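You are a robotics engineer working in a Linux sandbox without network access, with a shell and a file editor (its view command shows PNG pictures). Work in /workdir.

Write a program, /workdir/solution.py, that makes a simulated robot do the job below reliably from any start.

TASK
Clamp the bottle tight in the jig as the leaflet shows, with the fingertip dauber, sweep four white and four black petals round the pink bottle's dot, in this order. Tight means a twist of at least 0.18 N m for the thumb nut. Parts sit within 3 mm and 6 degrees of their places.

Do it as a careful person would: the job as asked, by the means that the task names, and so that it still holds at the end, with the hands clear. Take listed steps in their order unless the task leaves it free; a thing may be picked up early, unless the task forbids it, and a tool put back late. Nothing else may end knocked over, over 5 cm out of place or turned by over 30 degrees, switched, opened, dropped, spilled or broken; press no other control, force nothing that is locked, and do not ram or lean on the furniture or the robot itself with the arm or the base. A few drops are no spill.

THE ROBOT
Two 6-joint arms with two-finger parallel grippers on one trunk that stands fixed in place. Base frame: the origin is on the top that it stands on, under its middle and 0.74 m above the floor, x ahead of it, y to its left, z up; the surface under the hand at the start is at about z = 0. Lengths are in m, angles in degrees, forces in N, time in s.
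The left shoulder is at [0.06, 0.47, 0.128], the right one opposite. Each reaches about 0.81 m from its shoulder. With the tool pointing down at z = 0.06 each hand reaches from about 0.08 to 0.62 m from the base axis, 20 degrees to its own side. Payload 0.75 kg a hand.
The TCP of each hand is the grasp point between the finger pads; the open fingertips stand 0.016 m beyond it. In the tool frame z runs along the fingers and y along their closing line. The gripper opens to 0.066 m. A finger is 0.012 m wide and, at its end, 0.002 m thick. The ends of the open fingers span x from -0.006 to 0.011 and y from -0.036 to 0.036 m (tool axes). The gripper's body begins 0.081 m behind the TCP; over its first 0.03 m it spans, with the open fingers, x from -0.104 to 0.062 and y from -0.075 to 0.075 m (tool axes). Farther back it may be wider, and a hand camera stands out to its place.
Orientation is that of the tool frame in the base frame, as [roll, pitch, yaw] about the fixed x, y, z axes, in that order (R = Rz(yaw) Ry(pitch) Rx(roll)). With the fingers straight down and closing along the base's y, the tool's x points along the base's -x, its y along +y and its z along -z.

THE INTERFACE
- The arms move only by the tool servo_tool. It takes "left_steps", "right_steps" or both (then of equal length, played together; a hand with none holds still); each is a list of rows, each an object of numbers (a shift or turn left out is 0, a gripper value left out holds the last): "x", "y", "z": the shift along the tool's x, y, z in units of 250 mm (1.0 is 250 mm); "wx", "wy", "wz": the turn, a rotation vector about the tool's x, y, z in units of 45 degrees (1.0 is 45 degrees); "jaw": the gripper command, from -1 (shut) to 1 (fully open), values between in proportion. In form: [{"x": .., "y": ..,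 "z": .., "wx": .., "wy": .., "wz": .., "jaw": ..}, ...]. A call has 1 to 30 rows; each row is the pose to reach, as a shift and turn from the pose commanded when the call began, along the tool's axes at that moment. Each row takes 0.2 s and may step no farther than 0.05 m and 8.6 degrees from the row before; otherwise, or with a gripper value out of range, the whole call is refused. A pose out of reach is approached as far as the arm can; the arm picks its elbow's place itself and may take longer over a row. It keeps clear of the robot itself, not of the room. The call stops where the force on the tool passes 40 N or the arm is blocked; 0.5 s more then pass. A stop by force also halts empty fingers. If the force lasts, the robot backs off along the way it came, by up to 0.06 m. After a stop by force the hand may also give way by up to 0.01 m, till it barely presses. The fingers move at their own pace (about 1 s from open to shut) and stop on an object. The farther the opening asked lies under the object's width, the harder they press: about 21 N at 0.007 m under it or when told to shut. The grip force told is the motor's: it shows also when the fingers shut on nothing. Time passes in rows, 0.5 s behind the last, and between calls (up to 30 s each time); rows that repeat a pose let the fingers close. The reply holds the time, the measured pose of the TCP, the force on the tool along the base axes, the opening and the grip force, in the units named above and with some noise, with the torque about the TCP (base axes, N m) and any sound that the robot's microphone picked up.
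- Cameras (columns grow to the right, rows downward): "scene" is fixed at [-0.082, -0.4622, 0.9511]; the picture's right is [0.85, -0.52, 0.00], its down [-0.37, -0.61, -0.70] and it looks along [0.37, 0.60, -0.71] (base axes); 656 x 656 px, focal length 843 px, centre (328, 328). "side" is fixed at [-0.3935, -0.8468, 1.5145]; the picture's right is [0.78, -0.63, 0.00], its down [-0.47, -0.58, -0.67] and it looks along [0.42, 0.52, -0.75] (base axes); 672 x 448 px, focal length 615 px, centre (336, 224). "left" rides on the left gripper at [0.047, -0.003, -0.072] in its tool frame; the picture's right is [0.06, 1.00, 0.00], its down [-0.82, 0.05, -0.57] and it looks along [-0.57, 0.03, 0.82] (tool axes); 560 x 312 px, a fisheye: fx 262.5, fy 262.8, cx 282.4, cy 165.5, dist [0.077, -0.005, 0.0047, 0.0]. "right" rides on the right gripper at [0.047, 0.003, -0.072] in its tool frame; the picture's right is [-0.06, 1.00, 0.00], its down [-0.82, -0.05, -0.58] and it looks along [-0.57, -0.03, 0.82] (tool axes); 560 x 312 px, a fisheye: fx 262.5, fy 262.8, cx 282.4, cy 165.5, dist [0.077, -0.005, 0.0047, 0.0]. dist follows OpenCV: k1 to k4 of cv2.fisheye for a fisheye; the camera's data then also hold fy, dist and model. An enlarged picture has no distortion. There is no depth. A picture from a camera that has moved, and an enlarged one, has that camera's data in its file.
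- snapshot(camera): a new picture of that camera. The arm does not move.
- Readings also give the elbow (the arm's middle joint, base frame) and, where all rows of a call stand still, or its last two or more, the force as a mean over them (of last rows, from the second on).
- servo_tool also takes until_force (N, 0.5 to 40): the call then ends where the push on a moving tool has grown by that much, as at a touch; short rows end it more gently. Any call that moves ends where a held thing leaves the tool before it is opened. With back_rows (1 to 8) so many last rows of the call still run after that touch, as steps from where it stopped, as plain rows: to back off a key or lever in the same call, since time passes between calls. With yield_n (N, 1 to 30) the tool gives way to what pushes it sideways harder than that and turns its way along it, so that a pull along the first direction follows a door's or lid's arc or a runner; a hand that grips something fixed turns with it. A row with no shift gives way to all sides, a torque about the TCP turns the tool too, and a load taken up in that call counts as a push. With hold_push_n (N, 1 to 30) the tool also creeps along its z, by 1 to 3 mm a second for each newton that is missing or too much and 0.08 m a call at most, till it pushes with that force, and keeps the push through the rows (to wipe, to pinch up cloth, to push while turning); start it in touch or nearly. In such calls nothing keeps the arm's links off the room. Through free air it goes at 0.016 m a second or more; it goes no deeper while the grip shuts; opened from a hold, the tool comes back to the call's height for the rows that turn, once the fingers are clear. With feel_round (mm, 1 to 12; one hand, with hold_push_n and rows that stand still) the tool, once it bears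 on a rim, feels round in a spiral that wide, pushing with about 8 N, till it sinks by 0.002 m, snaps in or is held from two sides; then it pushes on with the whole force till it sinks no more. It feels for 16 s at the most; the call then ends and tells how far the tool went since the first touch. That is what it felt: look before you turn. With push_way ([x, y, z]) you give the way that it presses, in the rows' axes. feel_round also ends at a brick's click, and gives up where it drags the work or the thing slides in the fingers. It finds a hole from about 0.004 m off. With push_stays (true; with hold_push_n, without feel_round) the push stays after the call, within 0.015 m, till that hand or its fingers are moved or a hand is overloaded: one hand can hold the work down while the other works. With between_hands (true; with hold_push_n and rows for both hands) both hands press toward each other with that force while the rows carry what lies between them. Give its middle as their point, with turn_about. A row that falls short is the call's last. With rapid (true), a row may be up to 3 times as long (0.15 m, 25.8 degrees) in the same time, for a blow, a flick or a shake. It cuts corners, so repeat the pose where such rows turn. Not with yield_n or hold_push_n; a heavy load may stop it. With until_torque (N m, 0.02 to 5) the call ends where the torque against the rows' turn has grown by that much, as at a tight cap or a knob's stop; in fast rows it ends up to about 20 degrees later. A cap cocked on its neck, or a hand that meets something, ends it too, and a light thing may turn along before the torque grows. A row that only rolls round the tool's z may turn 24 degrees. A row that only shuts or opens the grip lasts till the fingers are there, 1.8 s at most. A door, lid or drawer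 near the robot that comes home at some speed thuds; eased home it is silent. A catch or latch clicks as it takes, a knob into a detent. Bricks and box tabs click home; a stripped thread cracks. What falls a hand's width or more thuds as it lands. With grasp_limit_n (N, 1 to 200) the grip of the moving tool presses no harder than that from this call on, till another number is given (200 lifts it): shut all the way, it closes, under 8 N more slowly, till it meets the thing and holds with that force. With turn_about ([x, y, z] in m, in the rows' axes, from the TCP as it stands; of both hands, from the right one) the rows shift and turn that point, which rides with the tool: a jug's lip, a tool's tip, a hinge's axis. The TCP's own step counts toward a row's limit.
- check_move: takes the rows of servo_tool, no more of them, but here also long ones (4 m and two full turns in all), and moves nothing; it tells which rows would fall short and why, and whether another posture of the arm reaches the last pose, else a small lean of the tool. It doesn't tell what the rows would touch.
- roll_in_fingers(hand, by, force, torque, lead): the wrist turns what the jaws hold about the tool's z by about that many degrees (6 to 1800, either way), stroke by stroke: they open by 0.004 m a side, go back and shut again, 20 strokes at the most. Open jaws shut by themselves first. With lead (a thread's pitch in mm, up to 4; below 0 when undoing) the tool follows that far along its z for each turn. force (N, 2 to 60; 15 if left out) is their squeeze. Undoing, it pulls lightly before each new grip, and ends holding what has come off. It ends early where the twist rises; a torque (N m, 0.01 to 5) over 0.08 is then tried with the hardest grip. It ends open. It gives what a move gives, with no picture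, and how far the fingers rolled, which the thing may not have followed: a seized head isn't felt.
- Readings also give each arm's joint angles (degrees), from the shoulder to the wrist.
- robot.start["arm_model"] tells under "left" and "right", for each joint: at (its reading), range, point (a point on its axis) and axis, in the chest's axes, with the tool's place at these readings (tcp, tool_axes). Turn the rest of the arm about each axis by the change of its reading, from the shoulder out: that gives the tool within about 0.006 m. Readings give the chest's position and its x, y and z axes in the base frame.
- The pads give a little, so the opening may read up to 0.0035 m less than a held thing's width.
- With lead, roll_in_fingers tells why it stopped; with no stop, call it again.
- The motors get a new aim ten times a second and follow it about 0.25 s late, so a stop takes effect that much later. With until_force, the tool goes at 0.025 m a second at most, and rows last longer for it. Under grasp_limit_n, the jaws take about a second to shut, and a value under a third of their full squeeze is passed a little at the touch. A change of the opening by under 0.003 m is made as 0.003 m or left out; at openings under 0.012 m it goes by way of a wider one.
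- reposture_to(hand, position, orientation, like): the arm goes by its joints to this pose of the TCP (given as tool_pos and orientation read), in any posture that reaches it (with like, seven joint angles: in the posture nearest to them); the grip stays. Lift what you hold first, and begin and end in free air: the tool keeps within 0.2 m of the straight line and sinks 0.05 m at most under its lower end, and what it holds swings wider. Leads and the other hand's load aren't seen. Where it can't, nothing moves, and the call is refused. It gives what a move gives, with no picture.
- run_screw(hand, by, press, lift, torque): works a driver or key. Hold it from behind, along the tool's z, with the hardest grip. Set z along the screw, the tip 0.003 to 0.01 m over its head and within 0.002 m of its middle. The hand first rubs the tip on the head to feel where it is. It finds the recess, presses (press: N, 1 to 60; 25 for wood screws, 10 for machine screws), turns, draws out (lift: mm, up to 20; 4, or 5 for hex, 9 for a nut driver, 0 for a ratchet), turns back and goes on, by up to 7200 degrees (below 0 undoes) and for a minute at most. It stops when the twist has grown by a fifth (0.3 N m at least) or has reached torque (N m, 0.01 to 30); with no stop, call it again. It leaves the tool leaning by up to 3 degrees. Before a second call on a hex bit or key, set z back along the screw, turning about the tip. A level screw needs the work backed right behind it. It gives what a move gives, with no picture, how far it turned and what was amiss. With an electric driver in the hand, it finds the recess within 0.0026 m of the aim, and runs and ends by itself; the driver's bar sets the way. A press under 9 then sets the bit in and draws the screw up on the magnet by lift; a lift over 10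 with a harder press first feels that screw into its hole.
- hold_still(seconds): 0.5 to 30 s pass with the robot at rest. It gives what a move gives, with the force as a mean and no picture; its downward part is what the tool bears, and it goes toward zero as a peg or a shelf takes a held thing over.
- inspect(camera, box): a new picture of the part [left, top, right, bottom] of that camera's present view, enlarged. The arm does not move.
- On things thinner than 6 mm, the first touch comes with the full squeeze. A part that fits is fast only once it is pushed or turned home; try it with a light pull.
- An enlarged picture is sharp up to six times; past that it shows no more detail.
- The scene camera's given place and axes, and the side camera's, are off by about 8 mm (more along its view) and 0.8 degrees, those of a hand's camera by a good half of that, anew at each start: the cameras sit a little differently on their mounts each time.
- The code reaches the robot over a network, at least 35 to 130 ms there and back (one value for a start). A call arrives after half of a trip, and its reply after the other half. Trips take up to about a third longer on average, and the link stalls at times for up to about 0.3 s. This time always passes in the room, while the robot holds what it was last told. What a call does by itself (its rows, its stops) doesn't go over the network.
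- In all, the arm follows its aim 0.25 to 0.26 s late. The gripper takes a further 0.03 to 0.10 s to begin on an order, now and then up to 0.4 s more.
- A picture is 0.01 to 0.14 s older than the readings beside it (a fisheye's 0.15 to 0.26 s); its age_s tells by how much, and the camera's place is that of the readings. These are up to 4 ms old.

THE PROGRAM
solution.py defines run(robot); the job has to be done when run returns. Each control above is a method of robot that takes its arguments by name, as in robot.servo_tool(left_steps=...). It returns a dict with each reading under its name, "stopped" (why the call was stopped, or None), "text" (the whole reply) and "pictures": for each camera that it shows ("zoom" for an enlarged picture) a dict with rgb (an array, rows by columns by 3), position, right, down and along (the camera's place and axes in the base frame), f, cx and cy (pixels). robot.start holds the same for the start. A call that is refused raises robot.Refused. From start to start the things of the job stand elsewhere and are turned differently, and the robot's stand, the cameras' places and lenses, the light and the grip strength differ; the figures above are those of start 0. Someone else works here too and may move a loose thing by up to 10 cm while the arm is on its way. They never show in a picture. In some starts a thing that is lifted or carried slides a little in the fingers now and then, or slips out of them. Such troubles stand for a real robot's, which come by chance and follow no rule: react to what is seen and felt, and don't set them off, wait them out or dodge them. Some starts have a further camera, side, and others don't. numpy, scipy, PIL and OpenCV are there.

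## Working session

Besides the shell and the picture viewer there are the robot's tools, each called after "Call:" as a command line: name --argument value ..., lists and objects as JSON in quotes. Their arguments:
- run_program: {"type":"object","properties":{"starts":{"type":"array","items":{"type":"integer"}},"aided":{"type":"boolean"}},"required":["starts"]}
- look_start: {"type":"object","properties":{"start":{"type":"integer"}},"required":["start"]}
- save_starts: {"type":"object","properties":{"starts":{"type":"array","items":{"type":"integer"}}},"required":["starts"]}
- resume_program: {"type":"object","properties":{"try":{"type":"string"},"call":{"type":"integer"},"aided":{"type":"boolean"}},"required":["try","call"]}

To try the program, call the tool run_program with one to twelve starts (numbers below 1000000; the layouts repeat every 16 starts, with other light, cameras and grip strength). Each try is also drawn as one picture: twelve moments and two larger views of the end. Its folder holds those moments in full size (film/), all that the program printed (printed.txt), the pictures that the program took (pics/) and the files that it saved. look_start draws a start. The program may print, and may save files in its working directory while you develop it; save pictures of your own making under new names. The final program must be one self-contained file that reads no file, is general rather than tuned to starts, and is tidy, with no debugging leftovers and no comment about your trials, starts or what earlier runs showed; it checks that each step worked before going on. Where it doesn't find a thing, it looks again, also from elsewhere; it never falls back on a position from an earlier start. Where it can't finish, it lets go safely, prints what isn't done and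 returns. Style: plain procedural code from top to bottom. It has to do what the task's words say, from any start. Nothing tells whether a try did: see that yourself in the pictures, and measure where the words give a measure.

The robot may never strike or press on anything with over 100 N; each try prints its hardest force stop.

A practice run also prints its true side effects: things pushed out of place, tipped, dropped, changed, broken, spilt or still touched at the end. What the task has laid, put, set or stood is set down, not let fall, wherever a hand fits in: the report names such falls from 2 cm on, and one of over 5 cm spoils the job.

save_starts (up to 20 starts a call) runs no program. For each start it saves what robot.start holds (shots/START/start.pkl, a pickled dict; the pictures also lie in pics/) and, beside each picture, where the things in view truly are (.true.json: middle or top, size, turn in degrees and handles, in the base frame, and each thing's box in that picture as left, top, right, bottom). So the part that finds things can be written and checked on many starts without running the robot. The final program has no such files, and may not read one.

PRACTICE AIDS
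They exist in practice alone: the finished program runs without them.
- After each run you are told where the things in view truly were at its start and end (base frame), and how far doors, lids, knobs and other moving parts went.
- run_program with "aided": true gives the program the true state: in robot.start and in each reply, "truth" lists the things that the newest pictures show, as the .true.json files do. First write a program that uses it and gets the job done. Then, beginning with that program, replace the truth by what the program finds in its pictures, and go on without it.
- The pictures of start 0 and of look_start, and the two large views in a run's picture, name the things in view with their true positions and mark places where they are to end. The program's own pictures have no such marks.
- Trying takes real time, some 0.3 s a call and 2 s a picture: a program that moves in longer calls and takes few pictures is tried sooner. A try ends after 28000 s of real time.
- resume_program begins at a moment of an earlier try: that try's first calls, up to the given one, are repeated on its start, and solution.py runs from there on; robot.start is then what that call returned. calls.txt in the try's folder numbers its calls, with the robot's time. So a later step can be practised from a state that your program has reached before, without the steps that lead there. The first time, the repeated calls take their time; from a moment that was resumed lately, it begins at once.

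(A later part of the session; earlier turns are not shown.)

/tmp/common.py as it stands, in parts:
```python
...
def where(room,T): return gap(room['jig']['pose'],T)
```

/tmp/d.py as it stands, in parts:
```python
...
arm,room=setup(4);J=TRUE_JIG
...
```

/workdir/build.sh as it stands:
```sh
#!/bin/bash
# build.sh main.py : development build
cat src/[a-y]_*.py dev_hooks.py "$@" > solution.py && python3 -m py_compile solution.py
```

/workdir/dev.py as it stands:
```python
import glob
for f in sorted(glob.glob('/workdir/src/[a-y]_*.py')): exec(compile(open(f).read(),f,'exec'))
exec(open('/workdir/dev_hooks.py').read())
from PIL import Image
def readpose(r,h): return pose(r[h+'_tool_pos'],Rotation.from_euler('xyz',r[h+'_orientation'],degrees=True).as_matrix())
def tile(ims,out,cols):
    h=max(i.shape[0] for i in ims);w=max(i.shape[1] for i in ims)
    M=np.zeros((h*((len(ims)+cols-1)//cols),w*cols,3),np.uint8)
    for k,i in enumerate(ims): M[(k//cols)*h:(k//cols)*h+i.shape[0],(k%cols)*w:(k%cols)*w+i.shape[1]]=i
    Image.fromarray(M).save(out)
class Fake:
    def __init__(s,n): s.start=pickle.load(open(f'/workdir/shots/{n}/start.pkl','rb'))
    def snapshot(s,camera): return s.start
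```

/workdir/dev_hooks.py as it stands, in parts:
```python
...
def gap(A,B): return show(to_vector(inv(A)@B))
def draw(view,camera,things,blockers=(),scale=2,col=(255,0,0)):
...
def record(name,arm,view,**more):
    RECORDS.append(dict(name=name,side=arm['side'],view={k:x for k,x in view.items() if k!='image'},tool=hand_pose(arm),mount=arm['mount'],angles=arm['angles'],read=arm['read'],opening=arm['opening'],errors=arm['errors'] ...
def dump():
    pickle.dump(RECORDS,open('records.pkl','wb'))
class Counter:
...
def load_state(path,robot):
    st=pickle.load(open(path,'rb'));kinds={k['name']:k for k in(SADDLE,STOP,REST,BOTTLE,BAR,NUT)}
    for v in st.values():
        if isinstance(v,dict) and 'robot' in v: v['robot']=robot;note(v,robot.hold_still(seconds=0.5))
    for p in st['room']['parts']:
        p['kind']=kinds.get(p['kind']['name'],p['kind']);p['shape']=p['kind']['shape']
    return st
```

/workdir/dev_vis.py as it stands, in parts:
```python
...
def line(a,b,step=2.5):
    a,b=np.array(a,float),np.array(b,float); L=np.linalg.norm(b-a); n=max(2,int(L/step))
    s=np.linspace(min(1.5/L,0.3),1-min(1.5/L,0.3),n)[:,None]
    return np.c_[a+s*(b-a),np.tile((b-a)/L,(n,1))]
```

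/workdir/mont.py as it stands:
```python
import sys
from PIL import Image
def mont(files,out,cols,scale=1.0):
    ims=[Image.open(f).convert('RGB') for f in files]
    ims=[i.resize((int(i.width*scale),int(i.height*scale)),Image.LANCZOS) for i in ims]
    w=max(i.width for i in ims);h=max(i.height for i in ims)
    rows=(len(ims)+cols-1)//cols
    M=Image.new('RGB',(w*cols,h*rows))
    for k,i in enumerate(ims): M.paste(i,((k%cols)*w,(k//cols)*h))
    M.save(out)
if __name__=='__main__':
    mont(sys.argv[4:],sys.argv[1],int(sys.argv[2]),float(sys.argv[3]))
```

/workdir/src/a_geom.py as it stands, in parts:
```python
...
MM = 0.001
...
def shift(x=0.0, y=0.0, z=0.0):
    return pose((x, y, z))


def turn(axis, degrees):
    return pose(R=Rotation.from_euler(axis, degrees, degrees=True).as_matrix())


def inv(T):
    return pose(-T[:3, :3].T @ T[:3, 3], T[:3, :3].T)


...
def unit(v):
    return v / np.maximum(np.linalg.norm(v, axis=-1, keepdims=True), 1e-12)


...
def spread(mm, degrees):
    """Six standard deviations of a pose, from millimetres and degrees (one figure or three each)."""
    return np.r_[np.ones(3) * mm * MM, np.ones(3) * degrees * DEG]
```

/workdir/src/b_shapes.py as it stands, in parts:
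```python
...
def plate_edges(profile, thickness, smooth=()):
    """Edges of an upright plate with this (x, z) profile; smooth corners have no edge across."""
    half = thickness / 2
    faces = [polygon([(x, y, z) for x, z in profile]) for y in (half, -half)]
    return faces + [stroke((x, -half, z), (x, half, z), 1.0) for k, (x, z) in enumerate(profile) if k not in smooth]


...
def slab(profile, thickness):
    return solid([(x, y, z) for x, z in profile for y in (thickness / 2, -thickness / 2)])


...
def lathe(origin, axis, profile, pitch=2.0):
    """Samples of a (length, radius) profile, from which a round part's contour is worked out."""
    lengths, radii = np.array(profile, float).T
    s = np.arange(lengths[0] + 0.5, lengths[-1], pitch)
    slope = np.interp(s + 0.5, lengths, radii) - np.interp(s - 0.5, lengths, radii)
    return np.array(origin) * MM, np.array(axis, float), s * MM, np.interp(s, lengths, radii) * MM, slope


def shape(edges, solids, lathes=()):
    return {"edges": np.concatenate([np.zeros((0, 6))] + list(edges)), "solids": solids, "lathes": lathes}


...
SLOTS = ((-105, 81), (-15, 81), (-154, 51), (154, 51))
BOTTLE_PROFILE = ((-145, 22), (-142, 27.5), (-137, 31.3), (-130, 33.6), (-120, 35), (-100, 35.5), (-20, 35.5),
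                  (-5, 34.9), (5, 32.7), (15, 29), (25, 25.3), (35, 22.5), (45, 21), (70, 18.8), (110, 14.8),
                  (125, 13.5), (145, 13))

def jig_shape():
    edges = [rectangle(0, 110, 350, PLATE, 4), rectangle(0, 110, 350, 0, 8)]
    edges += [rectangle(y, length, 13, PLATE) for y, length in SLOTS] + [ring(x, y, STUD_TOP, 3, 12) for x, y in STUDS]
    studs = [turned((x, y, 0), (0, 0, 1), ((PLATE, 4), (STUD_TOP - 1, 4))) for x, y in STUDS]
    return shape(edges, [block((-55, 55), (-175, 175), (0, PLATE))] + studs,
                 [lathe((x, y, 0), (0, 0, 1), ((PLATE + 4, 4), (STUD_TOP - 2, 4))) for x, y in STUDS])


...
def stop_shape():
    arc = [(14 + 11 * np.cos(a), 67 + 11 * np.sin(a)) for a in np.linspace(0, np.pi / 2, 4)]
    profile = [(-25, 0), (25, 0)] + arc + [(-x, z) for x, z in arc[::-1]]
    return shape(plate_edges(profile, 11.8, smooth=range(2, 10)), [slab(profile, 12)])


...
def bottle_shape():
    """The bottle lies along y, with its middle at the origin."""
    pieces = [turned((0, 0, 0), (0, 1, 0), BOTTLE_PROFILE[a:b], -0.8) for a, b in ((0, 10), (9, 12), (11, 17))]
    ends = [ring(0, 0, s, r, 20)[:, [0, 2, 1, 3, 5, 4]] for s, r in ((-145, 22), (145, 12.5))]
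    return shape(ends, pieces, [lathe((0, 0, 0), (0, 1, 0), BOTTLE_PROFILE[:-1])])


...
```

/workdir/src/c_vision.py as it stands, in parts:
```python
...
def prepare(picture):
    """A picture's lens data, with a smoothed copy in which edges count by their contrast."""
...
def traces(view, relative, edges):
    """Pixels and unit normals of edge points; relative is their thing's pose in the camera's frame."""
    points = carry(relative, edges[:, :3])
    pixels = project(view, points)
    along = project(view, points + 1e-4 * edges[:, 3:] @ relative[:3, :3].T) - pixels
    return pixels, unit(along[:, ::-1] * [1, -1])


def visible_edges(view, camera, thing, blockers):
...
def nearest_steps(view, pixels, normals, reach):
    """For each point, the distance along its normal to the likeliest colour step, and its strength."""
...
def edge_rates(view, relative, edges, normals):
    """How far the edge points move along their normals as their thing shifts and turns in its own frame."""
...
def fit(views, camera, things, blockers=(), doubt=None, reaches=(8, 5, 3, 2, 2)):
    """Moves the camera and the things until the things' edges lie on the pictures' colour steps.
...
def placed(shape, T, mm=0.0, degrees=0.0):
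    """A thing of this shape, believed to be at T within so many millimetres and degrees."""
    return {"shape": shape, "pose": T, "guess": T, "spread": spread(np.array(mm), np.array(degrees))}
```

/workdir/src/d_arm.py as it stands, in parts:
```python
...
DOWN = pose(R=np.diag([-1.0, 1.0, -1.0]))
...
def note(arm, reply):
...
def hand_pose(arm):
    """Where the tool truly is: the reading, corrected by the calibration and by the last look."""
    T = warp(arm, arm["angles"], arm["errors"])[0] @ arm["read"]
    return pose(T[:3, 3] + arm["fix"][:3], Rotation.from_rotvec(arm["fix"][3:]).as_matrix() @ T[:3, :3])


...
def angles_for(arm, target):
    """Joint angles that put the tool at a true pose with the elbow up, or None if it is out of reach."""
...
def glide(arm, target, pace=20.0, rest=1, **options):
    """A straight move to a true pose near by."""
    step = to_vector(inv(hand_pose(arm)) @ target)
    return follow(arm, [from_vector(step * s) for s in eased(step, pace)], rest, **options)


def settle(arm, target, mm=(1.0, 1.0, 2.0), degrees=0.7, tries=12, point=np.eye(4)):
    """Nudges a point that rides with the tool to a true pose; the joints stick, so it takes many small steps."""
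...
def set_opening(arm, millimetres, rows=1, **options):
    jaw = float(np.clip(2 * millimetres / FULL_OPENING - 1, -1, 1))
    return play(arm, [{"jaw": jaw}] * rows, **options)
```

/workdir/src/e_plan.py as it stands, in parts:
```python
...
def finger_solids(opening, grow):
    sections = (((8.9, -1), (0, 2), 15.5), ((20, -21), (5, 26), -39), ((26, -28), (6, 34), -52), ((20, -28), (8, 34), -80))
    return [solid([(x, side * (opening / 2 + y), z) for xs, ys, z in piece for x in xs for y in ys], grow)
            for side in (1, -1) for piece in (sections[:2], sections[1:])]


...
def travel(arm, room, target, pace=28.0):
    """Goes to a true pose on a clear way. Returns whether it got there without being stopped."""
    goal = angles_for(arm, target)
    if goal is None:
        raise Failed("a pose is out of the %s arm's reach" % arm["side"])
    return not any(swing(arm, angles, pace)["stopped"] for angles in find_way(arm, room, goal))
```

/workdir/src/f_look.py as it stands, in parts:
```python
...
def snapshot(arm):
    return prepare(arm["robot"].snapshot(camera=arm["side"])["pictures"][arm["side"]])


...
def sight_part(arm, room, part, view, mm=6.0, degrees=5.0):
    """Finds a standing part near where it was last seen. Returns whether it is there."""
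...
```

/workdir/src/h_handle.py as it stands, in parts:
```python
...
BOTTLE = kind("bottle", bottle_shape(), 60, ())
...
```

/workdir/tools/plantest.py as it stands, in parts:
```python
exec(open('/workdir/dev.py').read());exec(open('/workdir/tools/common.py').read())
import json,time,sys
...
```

Call:
resume_program --try "011_start0" --call 225 --aided true

```text
start 0: the program ran to its end; ended at 458 s after 35 calls; force stops 0; side effects: none; picture: runs/014_start0/film.png
truly, at the start (base frame, m): bottle saddle middle [0.499, 0.213, 0.023], turned 6.0 degrees; end stop middle [0.43, 0.485, 0.043], turned -90.0 degrees; bottle saddle middle [0.304, 0.399, 0.023], turned 152.0 degrees; end stop middle [0.43, 0.385, 0.043], turned -90.0 degrees; neck rest middle [0.177, 0.31, 0.037], turned -140.0 degrees; clamp bar middle [0.203, 0.471, 0.007], turned 158.0 degrees; pink bottle middle [0.43, 0.1, 0.04], turned 0.0 degrees; thumb nut middle [0.361, 0.246, 0.009], turned -58.0 degrees; thumb nut middle [0.463, 0.581, 0.009], turned -14.0 degrees; fingertip dauber middle [0.432, -0.125, 0.05], turned -90.0 degrees; drying rack middle [0.28, -0.285, 0.014], turned -90.0 degrees; resin palette middle [0.445, -0.273, 0.008], turned 82.0 degrees; drying rack leaflet middle [0.624, -0.335, 0.133], turned -90.0 degrees
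truly, at the end (base frame, m): bottle saddle middle [0.275, 0.005, 0.029], turned 90.0 degrees; end stop middle [0.271, -0.044, 0.05], turned -90.0 degrees; bottle saddle middle [0.275, 0.095, 0.029], turned 90.0 degrees; end stop middle [0.275, 0.264, 0.045], turned -90.0 degrees; neck rest middle [0.276, 0.2, 0.055], turned -90.0 degrees; clamp bar middle [0.203, 0.471, 0.007], turned 158.0 degrees; pink bottle middle [0.432, 0.101, 0.04], turned 0.0 degrees; thumb nut middle [0.361, 0.246, 0.009], turned -58.0 degrees; fingertip dauber middle [0.432, -0.125, 0.05], turned -90.0 degrees; jig leaflet middle [0.629, 0.128, 0.133], turned -89.0 degrees; drying rack middle [0.28, -0.285, 0.014], turned -90.0 degrees; resin palette middle [0.445, -0.273, 0.008], turned 82.0 degrees; drying rack leaflet middle [0.624, -0.335, 0.133], turned -90.0 degrees
bottle match 1.00 of 223 [ 1.28  0.73  3.52 -0.07  0.   -0.22]
   [k001]
[156.28  -9.27  43.52  -0.07   0.    -0.22]
bottle match 1.00 of 223 [-0.06  0.19 -2.13 -0.03  0.    0.05]
   [k002]
[156.23  -9.09  41.38  -0.1    0.    -0.17]
True [-0.65  0.15 -6.82 -0.09  0.04  0.13]
   push: None 417.1 [-0.86  0.07 13.78]
[ 0.34  1.29 -1.05  0.06  0.65  0.64] 66.10000000000001
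closed 65.8 21.1 [ 0.31  1.28 -0.95  0.06  0.65  0.64]
None force [-9.97 10.42 -2.12] [-0.26, -0.1, -0.07] 61.9 [155.72  -8.84  46.14   0.5    0.32  -0.05]
   TRUTH [([0.428, 0.1, 0.04], 0.0, 89)]
stopped in row 6 (left hand): the held thing left the tool; the commanded pose is now the measured one force [-6.85  7.4  -2.04] [-0.18, -0.2, -0.02] 0.0 [156.44  -7.86  64.48   0.4    0.14   0.1 ]
   TRUTH [([0.432, 0.101, 0.04], 0.0, 90)]
None force [-3.18  3.72 -3.72] [-0.18, -0.18, 0.02] 0.0 [154.72  -5.83  75.95   1.     0.64   0.07]
   TRUTH [([0.432, 0.101, 0.04], 0.0, 90)]
None force [ 3.3  -3.27 -3.35] [-0.15, -0.2, 0.0] 0.0 [151.28  -2.93  86.89   1.4    1.05  -0.01]
   TRUTH [([0.432, 0.101, 0.04], 0.0, 90)]
0.0
   TRUTH [([0.432, 0.101, 0.04], 0.0, 90)]
0.0
   TRUTH [([0.432, 0.101, 0.04], 0.0, 90)]
0.0
   TRUTH [([0.432, 0.101, 0.04], 0.0, 90)]
```

```bash
cd /workdir && cat > /tmp/x6.py <<'E'
def truth(robot,name):
    p=robot.snapshot(camera='side');print('   TRUTH',[(t['centre'],t['yaw'],t['tilt']) for t in p['truth'] if name in t['name']])
def run(robot):
    robot=Counter(robot)
    st=load_state('/workdir/runs/011_start0/state_bottle.pkl',robot);left,room=st['left'],st['room'];J=room['jig']['pose']
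    try:
        b=[p for p in room['parts'] if p['kind'] is BOTTLE][0]
        glide(left,shift(z=0.04)@hand_pose(left))
        set_opening(left,66,3)
        grip=shift(0,0.038,0)@turn('x',-45)@turn('z',90)@DOWN@shift(-0.002,0,-0.008)
        print(b['pose']@grip,angles_for(left,b['pose']@grip))
        travel(left,room,shift(z=0.08)@b['pose']@grip)
        v=snapshot(left);record('bottle',left,v);sight_part(left,room,b,v);print(where(room,b['pose']))
        settle(left,shift(z=0.03)@b['pose']@grip,(2,1.5,5),1.0)
        v=snapshot(left);record('bottle',left,v);sight_part(left,room,b,v,3,2);print(where(room,b['pose']))
        glide(left,shift(z=0.006)@b['pose']@grip,8)
        print(settle(left,b['pose']@grip,(1.5,1,1.5),1),gap(b['pose']@grip,hand_pose(left)))
        left['grip']=inv(hand_pose(left))@b['pose']
        set_opening(left,0,3);print('closed',left['opening'],left['reply']['left_grip_force'],gap(b['pose']@grip,hand_pose(left)));left['load']=b
        for k in range(6):
            r=glide(left,shift(0,-0.002,0.022)@hand_pose(left),5);note(left,robot.hold_still(seconds=0.5))
            print(r['stopped'],'force',left['force'],left['reply']['left_moment'],left['opening'],where(room,hand_pose(left)))
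            truth(robot,'pink')
        v=snapshot(left);record('bottle',left,v)
        for k in range(2):
            r=glide(left,shift(0,0,-0.012)@hand_pose(left),5);note(left,robot.hold_still(seconds=6))
            print(r['stopped'],'force',left['force'],left['reply']['left_moment'],left['opening'],where(room,hand_pose(left)));truth(robot,'pink')
    except Failed as e: print('FAILED',e)
    finally: dump()
E
./build.sh tools/common.py /tmp/x6.py
```

```text
(no output)
```

Call:
resume_program --try "011_start0" --call 225 --aided true

```text
start 0: the program ran to its end; ended at 457 s after 41 calls; force stops 0; side effects: jig bottle is still touched; picture: runs/015_start0/film.png
truly, at the start (base frame, m): bottle saddle middle [0.499, 0.213, 0.023], turned 6.0 degrees; end stop middle [0.43, 0.485, 0.043], turned -90.0 degrees; bottle saddle middle [0.304, 0.399, 0.023], turned 152.0 degrees; end stop middle [0.43, 0.385, 0.043], turned -90.0 degrees; neck rest middle [0.177, 0.31, 0.037], turned -140.0 degrees; clamp bar middle [0.203, 0.471, 0.007], turned 158.0 degrees; pink bottle middle [0.43, 0.1, 0.04], turned 0.0 degrees; thumb nut middle [0.361, 0.246, 0.009], turned -58.0 degrees; thumb nut middle [0.463, 0.581, 0.009], turned -14.0 degrees; fingertip dauber middle [0.432, -0.125, 0.05], turned -90.0 degrees; drying rack middle [0.28, -0.285, 0.014], turned -90.0 degrees; resin palette middle [0.445, -0.273, 0.008], turned 82.0 degrees; drying rack leaflet middle [0.624, -0.335, 0.133], turned -90.0 degrees
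truly, at the end (base frame, m): bottle saddle middle [0.275, 0.005, 0.029], turned 90.0 degrees; end stop middle [0.271, -0.044, 0.05], turned -90.0 degrees; bottle saddle middle [0.275, 0.095, 0.029], turned 90.0 degrees; end stop middle [0.275, 0.264, 0.045], turned -90.0 degrees; neck rest middle [0.276, 0.2, 0.055], turned -90.0 degrees; clamp bar middle [0.203, 0.471, 0.007], turned 158.0 degrees; pink bottle middle [0.424, 0.089, 0.133], turned 1.0 degrees; thumb nut middle [0.361, 0.246, 0.009], turned -58.0 degrees; thumb nut middle [0.463, 0.581, 0.009], turned -14.0 degrees; fingertip dauber middle [0.432, -0.125, 0.05], turned -90.0 degrees; jig leaflet middle [0.629, 0.128, 0.133], turned -89.0 degrees; drying rack middle [0.28, -0.285, 0.014], turned -90.0 degrees; resin palette middle [0.445, -0.273, 0.008], turned 82.0 degrees; drying rack leaflet middle [0.624, -0.335, 0.133], turned -90.0 degrees
[[ 0.   -1.    0.    0.43]
 [-0.71 -0.   -0.71  0.15]
 [ 0.71 -0.   -0.71  0.04]
 [ 0.    0.    0.    1.  ]] [ 27.43  26.06 102.7   57.24  48.16  75.85]
way out after 1
way out after 1
way with 1 vias; gaps [20. 20. 20.]
bottle match 1.00 of 224 [ 1.37  2.77  4.39  0.26 -0.    0.01]
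   [k001]
[156.37  -7.23  44.39   0.26  -0.     0.01]
bottle match 0.99 of 160 [ 0.43  0.25 -0.31 -0.13 -0.   -0.04]
   [k002]
[156.8   -6.99  44.08   0.14   0.    -0.03]
True [ 0.96  0.71  0.44 -0.08  0.09  0.35]
closed 50.099999999999994 21.0 [0.37 0.39 0.98 0.16 0.08 0.2 ]
None force [ 1.98 -1.34 -8.42] [0.06, -0.18, 0.22] 49.599999999999994 [ 153.68   39.64   51.29  101.93 -100.18   39.11]
   TRUTH [([0.428, 0.101, 0.042], 2.0, 88)]
None force [ 1.46 -1.29 -9.  ] [0.04, -0.2, 0.24] 49.3 [ 152.93   36.4    73.32  101.57 -100.28   38.93]
   TRUTH [([0.427, 0.098, 0.06], 2.0, 80)]
None force [  1.72  -0.97 -10.18] [0.25, -0.19, 0.2] 49.0 [ 152.14   35.23   91.75  101.54 -100.48   38.3 ]
   TRUTH [([0.425, 0.098, 0.075], 1.0, 74)]
None force [ 3.22 -1.7  -9.57] [0.24, -0.12, 0.16] 49.0 [ 152.11   31.2   113.44  101.23 -100.54   38.37]
   TRUTH [([0.426, 0.094, 0.097], 1.0, 75)]
None force [ 1.82 -1.33 -9.94] [0.27, -0.15, 0.13] 49.0 [ 151.52   28.54  135.5   100.96 -100.47   38.3 ]
   TRUTH [([0.425, 0.092, 0.119], 1.0, 75)]
None force [ 1.69 -0.87 -9.67] [0.23, -0.12, 0.21] 49.0 [ 149.69   25.56  157.89  100.64 -100.63   38.16]
   TRUTH [([0.423, 0.089, 0.141], 1.0, 75)]
None force [ 3.81 -1.64 -3.23] [0.47, 0.05, -0.11] 49.0 [ 151.12   25.03  156.6   100.4  -101.06   39.42]
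   TRUTH [([0.425, 0.088, 0.14], 1.0, 75)]
None force [ 0.3   0.13 -1.43] [0.46, 0.06, -0.1] 49.0 [ 150.42   25.66  149.36  100.09 -101.39   40.09]
   TRUTH [([0.424, 0.089, 0.133], 1.0, 75)]
```

```bash
cd /workdir && ls runs/015_start0/pics runs/015_start0/film; L=$(ls runs/015_start0/pics/*_left.png | tail -1); python3 - <<E
from PIL import Image
import glob
a=[Image.open('runs/015_start0/k001_part.jpg'),Image.open('runs/015_start0/k002_part.jpg'),Image.open('$L').resize((1120,624)),Image.open(sorted(glob.glob('runs/015_start0/film/*'))[-1])]
M=Image.new('RGB',(2240,1280))
for k,i in enumerate(a): M.paste(i,(1120*(k%2),624*(k//2)))
M.resize((1680,960)).save('/tmp/m.png')
E
```

```text
runs/015_start0/film:
00_401s.png
01_401s.png
02_424s.png
03_424s.png
04_424s.png
05_424s.png
06_449s.png
07_449s.png
08_449s.png
09_449s.png
10_457s.png
11_457s.png

runs/015_start0/pics:
263_left.json
263_left.png
269_left.json
269_left.png
275_left.json
275_left.png
283_side.json
283_side.png
286_side.json
286_side.png
289_side.json
289_side.png
292_side.json
292_side.png
295_side.json
295_side.png
298_side.json
298_side.png
299_left.json
299_left.png
303_side.json
303_side.png
306_side.json
306_side.png
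```

View /tmp/m.png

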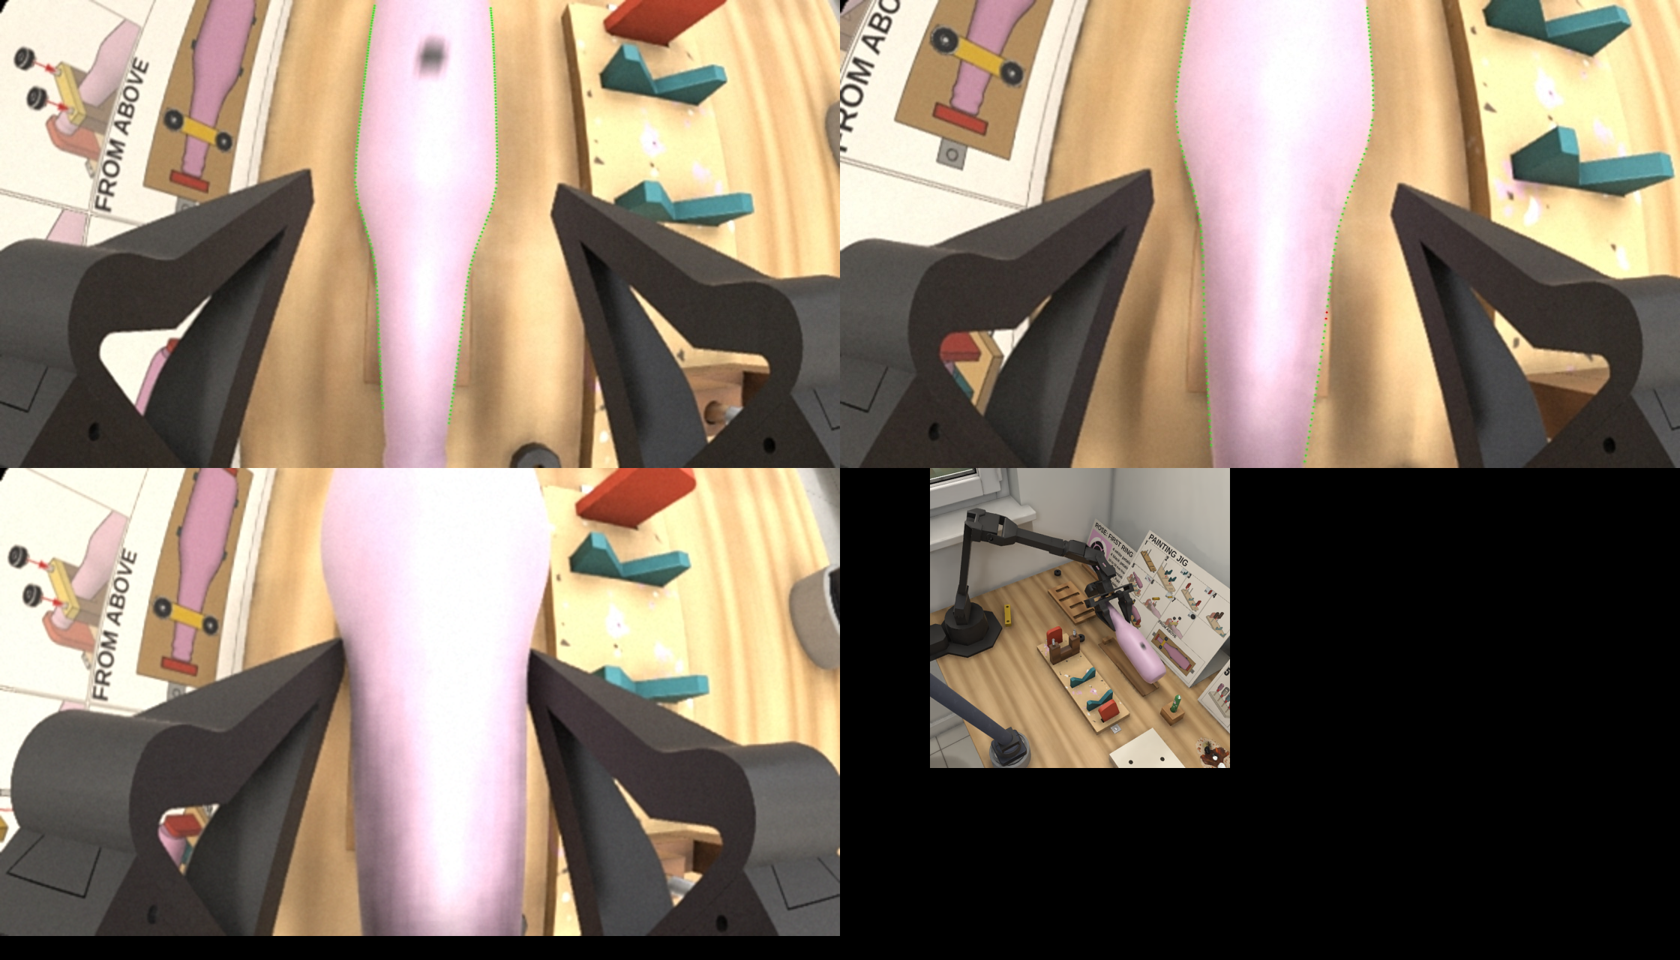

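```bash
cd /workdir && cat > /tmp/b.py <<'E'
exec(open('/workdir/dev.py').read())
import matplotlib;matplotlib.use('Agg');import matplotlib.pyplot as plt
fig,ax=plt.subplots(1,1,figsize=(16,7));ims=[]
S=pickle.load(open('runs/011_start0/state_bottle.pkl','rb'))
for run,first in(('010_start0',None),('011_start0',None),('012_start0',3),('014_start0',2),('015_start0',2)):
    R=pickle.load(open(f'runs/{run}/records.pkl','rb'))[:first]
    jig=S['room']['jig']
    for r in R:
        v=prepare(r['view']);cam=r['tool']@r['mount']
        fing=[placed(shape([],finger_solids(r['opening'],1.0)),r['tool'])]
        b=placed(bottle_shape(),jig['pose']@shift(0.155,-0.010,0.040))
        cam2=fit([v],cam,[jig],fing+[b],np.diag(spread(2,0.7)**2),(5,3,2,2))
        o,axis,s,rad,sl=b['shape']['lathes'][0]
        e=visible_edges(v,cam2,b,fing);e=e[np.abs(e[:,1])<0.1449]
        if jig['count']<150 or len(e)<60: continue
        px,n=traces(v,inv(cam2)@b['pose'],e);off,st=nearest_steps(v,px,n,4)
        rates=edge_rates(v,inv(cam2)@b['pose'],e,n)[:,:3];out=unit(e[:,:3]*[1,0,1]);dr=off/(rates*out).sum(1)/MM
        ok=st>0.08;side=np.sign(e[:,0]-np.median(e[:,0]))
        print(run,r['name'],jig['count'],'%.2f'%jig['match'],len(e),gap(cam,cam2),[np.median(dr[ok&(side==k)]).round(2) for k in(1,-1)])
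        ax.plot(e[ok,1]/MM,np.hypot(e[ok,0],e[ok,2])/MM+dr[ok],'.',ms=3)
        ims.append(draw(v,cam2,[b,jig],fing,1.5))
P=np.array(BOTTLE_PROFILE);ax.plot(P[:,0],P[:,1],'k');ax.grid();ax.set_xticks(range(-150,151,10));ax.set_yticks(range(10,40,2));plt.tight_layout();plt.savefig('/tmp/p.png')
tile(ims[-8:],'/tmp/m.png',2)
E
python3 /tmp/b.py
```

```text
Traceback (most recent call last):
  File "/tmp/b.py", line 2, in <module>
    import matplotlib;matplotlib.use('Agg');import matplotlib.pyplot as plt
    ^^^^^^^^^^^^^^^^^
ModuleNotFoundError: No module named 'matplotlib'
```

View /tmp/p.png

```text
The path /tmp/p.png does not exist. Please provide a valid path.
```

```bash
cd /workdir && python3 - <<'E'
s=open('/tmp/b.py').read()
s=s.replace("import matplotlib;matplotlib.use('Agg');import matplotlib.pyplot as plt\nfig,ax=plt.subplots(1,1,figsize=(16,7));ims=[]","ims=[];PL=np.full((700,1600,3),255,np.uint8);XY=lambda s,r:(int(800+s*5.2),int(700-(r-8)*22));cols=np.random.default_rng(1).integers(0,220,(50,3)).tolist();ALL=[]")
s=s.replace("ax.plot(e[ok,1]/MM,np.hypot(e[ok,0],e[ok,2])/MM+dr[ok],'.',ms=3)","D=np.c_[e[ok,1]/MM,np.hypot(e[ok,0],e[ok,2])/MM+dr[ok]];ALL.append(D);[cv2.circle(PL,XY(*d),2,cols[len(ims)],-1) for d in D]")
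a=s.index("P=np.array(BOTTLE");b=s.index("tile(ims")
s=s[:a]+"""cv2.polylines(PL,[np.array([XY(*p) for p in BOTTLE_PROFILE])],False,(0,0,0),1)
for x in range(-140,150,20): cv2.line(PL,XY(x,8),XY(x,40),(200,200,200));cv2.putText(PL,str(x),XY(x,8.3),0,0.5,(0,0,0))
for y in range(10,40,5): cv2.line(PL,XY(-150,y),XY(150,y),(200,200,200));cv2.putText(PL,str(y),XY(-152,y),0,0.5,(0,0,0))
Image.fromarray(PL).save('/tmp/p.png');ALL=np.concatenate(ALL)
print([(x,round(float(np.median(ALL[abs(ALL[:,0]-x)<2.6,1])),1)) for x in range(-140,125,5)])
"""+s[b:]
open('/tmp/b.py','w').write(s)
E
python3 /tmp/b.py
```

```text
010_start0 calib 800 0.99 126 [ 0.01 -0.02  0.01 -0.   -0.   -0.  ] [np.float64(1.79), np.float64(-0.29)]
010_start0 calib 720 0.96 145 [ 0.07  0.13  0.06  0.03 -0.01 -0.01] [np.float64(2.04), np.float64(0.72)]
010_start0 calib 732 0.97 149 [ 0.03  0.02  0.02  0.   -0.   -0.  ] [np.float64(3.28), np.float64(1.62)]
010_start0 calib 672 0.98 136 [ 0.23  0.2   0.16  0.04 -0.03 -0.02] [np.float64(0.33), np.float64(0.0)]
010_start0 calib 661 0.90 123 [-0.09  0.07  0.04  0.01  0.01  0.  ] [np.float64(0.9), np.float64(0.23)]
010_start0 calib 672 0.98 156 [ 0.08  0.35  0.08  0.07 -0.01  0.01] [np.float64(1.14), np.float64(1.52)]
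010_start0 survey 426 0.99 84 [-0.17  0.81  0.49 -0.04 -0.19 -0.14] [np.float64(0.76), np.float64(1.14)]
010_start0 survey 673 0.88 74 [ 0.42  0.2  -0.04 -0.2  -0.19 -0.11] [np.float64(0.67), np.float64(0.53)]
010_start0 survey 351 0.98 234 [ 0.14  0.65  0.55  0.01 -0.22 -0.11] [np.float64(1.25), np.float64(0.09)]
011_start0 calib 800 0.98 126 [ 0.   -0.07  0.04 -0.01 -0.    0.  ] [np.float64(1.59), np.float64(-0.11)]
011_start0 calib 720 0.97 144 [ 0.17  0.23  0.1   0.05 -0.03 -0.01] [np.float64(2.03), np.float64(0.75)]
011_start0 calib 730 0.98 152 [ 0.14  0.15  0.01  0.03 -0.02 -0.01] [np.float64(3.54), np.float64(1.55)]
011_start0 calib 673 0.98 134 [ 0.27  0.16  0.2   0.04 -0.04 -0.02] [np.float64(0.22), np.float64(-0.01)]
011_start0 calib 671 0.90 122 [-0.1   0.03  0.03  0.01  0.01  0.02] [np.float64(0.88), np.float64(0.31)]
011_start0 calib 667 0.99 158 [ 0.04  0.42  0.1   0.08 -0.    0.01] [np.float64(1.01), np.float64(1.57)]
012_start0 bottle 210 0.84 142 [ 0.93 -0.06  0.25 -0.02  0.01 -0.03] [np.float64(1.16), np.float64(0.73)]
012_start0 bottle 179 0.80 144 [ 0.35 -0.04  0.2  -0.14 -0.08 -0.27] [np.float64(1.11), np.float64(0.71)]
014_start0 bottle 336 0.79 210 [ 1.11 -0.26  0.94 -0.09  0.06 -0.26] [np.float64(0.68), np.float64(0.72)]
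014_start0 bottle 312 0.76 210 [ 0.89  0.25 -0.3  -0.15  0.12 -0.21] [np.float64(0.52), np.float64(0.75)]
015_start0 bottle 355 0.70 223 [ 1.21 -0.54  1.21 -0.36 -0.02  0.08] [np.float64(0.73), np.float64(0.59)]
015_start0 bottle 276 0.66 162 [ 1.83 -0.53  1.12 -0.4  -0.12 -0.05] [np.float64(0.88), np.float64(0.79)]
[(-140, 30.0), (-135, 32.2), (-130, 33.4), (-125, 34.8), (-120, 35.3), (-115, 35.6), (-110, 35.8), (-105, 36.1), (-100, 36.2), (-95, 36.2), (-90, 36.2), (-85, 36.0), (-80, 35.9), (-75, 36.0), (-70, 36.0), (-65, 35.9), (-60, 35.9), (-55, 36.0), (-50, 36.0), (-45, 36.2), (-40, 36.2), (-35, 36.1), (-30, 36.2), (-25, 36.2), (-20, 36.2), (-15, 36.1), (-10, 36.0), (-5, 35.7), (0, 35.0), (5, 33.8), (10, 32.5), (15, 30.3), (20, 28.8), (25, 26.5), (30, 25.3), (35, 23.5), (40, 22.6), (45, 21.7), (50, 21.3), (55, 20.8), (60, 20.5), (65, 19.9), (70, 19.6), (75, 19.1), (80, 18.6), (85, 18.0), (90, 17.6), (95, 17.1), (100, 16.8), (105, 16.0), (110, 15.4), (115, 14.4), (120, 13.9)]
```

View /tmp/p.png

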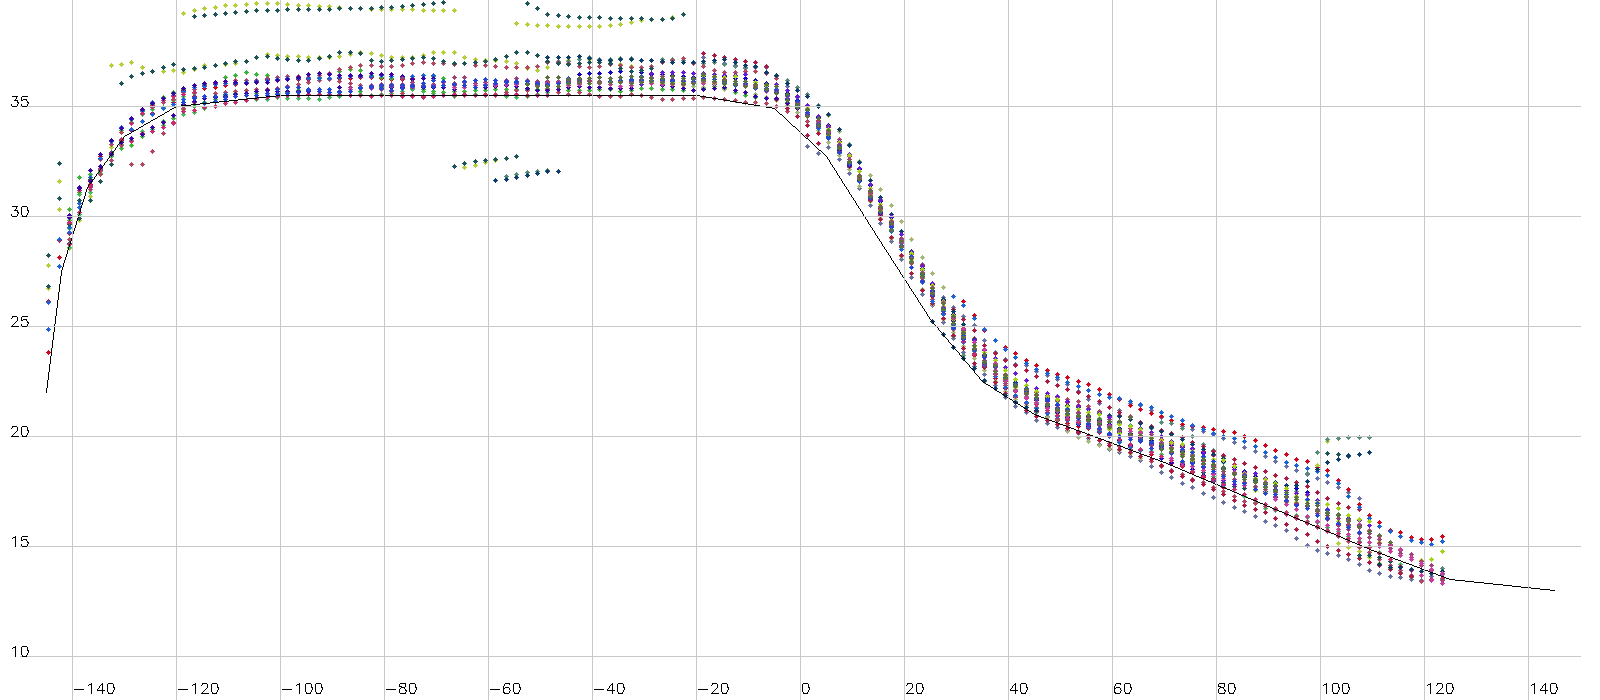

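```bash
cd /workdir && python3 - <<'E'
p='/workdir/src/b_shapes.py';s=open(p).read()
a=s.index("BOTTLE_PROFILE = ");b=s.index("def jig_shape")
s=s[:a]+'''BOTTLE_PROFILE = ((-145, 22), (-142, 28), (-137, 31.3), (-130, 33.4), (-120, 35.1), (-100, 35.8), (-15, 35.8),
                  (-5, 35.4), (5, 33.6), (15, 30.1), (25, 26.3), (35, 23.3), (45, 21.5), (70, 19.3), (100, 16.4),
                  (117, 13.8), (145, 13.3))


'''+s[b:]
s=s.replace("""    return shape(plate_edges(profile, 11.8, smooth=range(2, 10)), [slab(profile, 12)])""","""    corners = [lathe((x, 0, 67), (0, 1, 0), ((-5.5, 11), (5.5, 11)), 0.7) for x in (14, -14)]
    return shape(plate_edges(profile, 11.8, smooth=range(2, 10)), [slab(profile, 12)], corners)""")
open(p,'w').write(s)
E
python3 mont.py /tmp/m.png 4 0.85 $(for s in $(seq 0 15); do echo shots/$s/pics/000_left.png; done)
```

```text
(no output)
```

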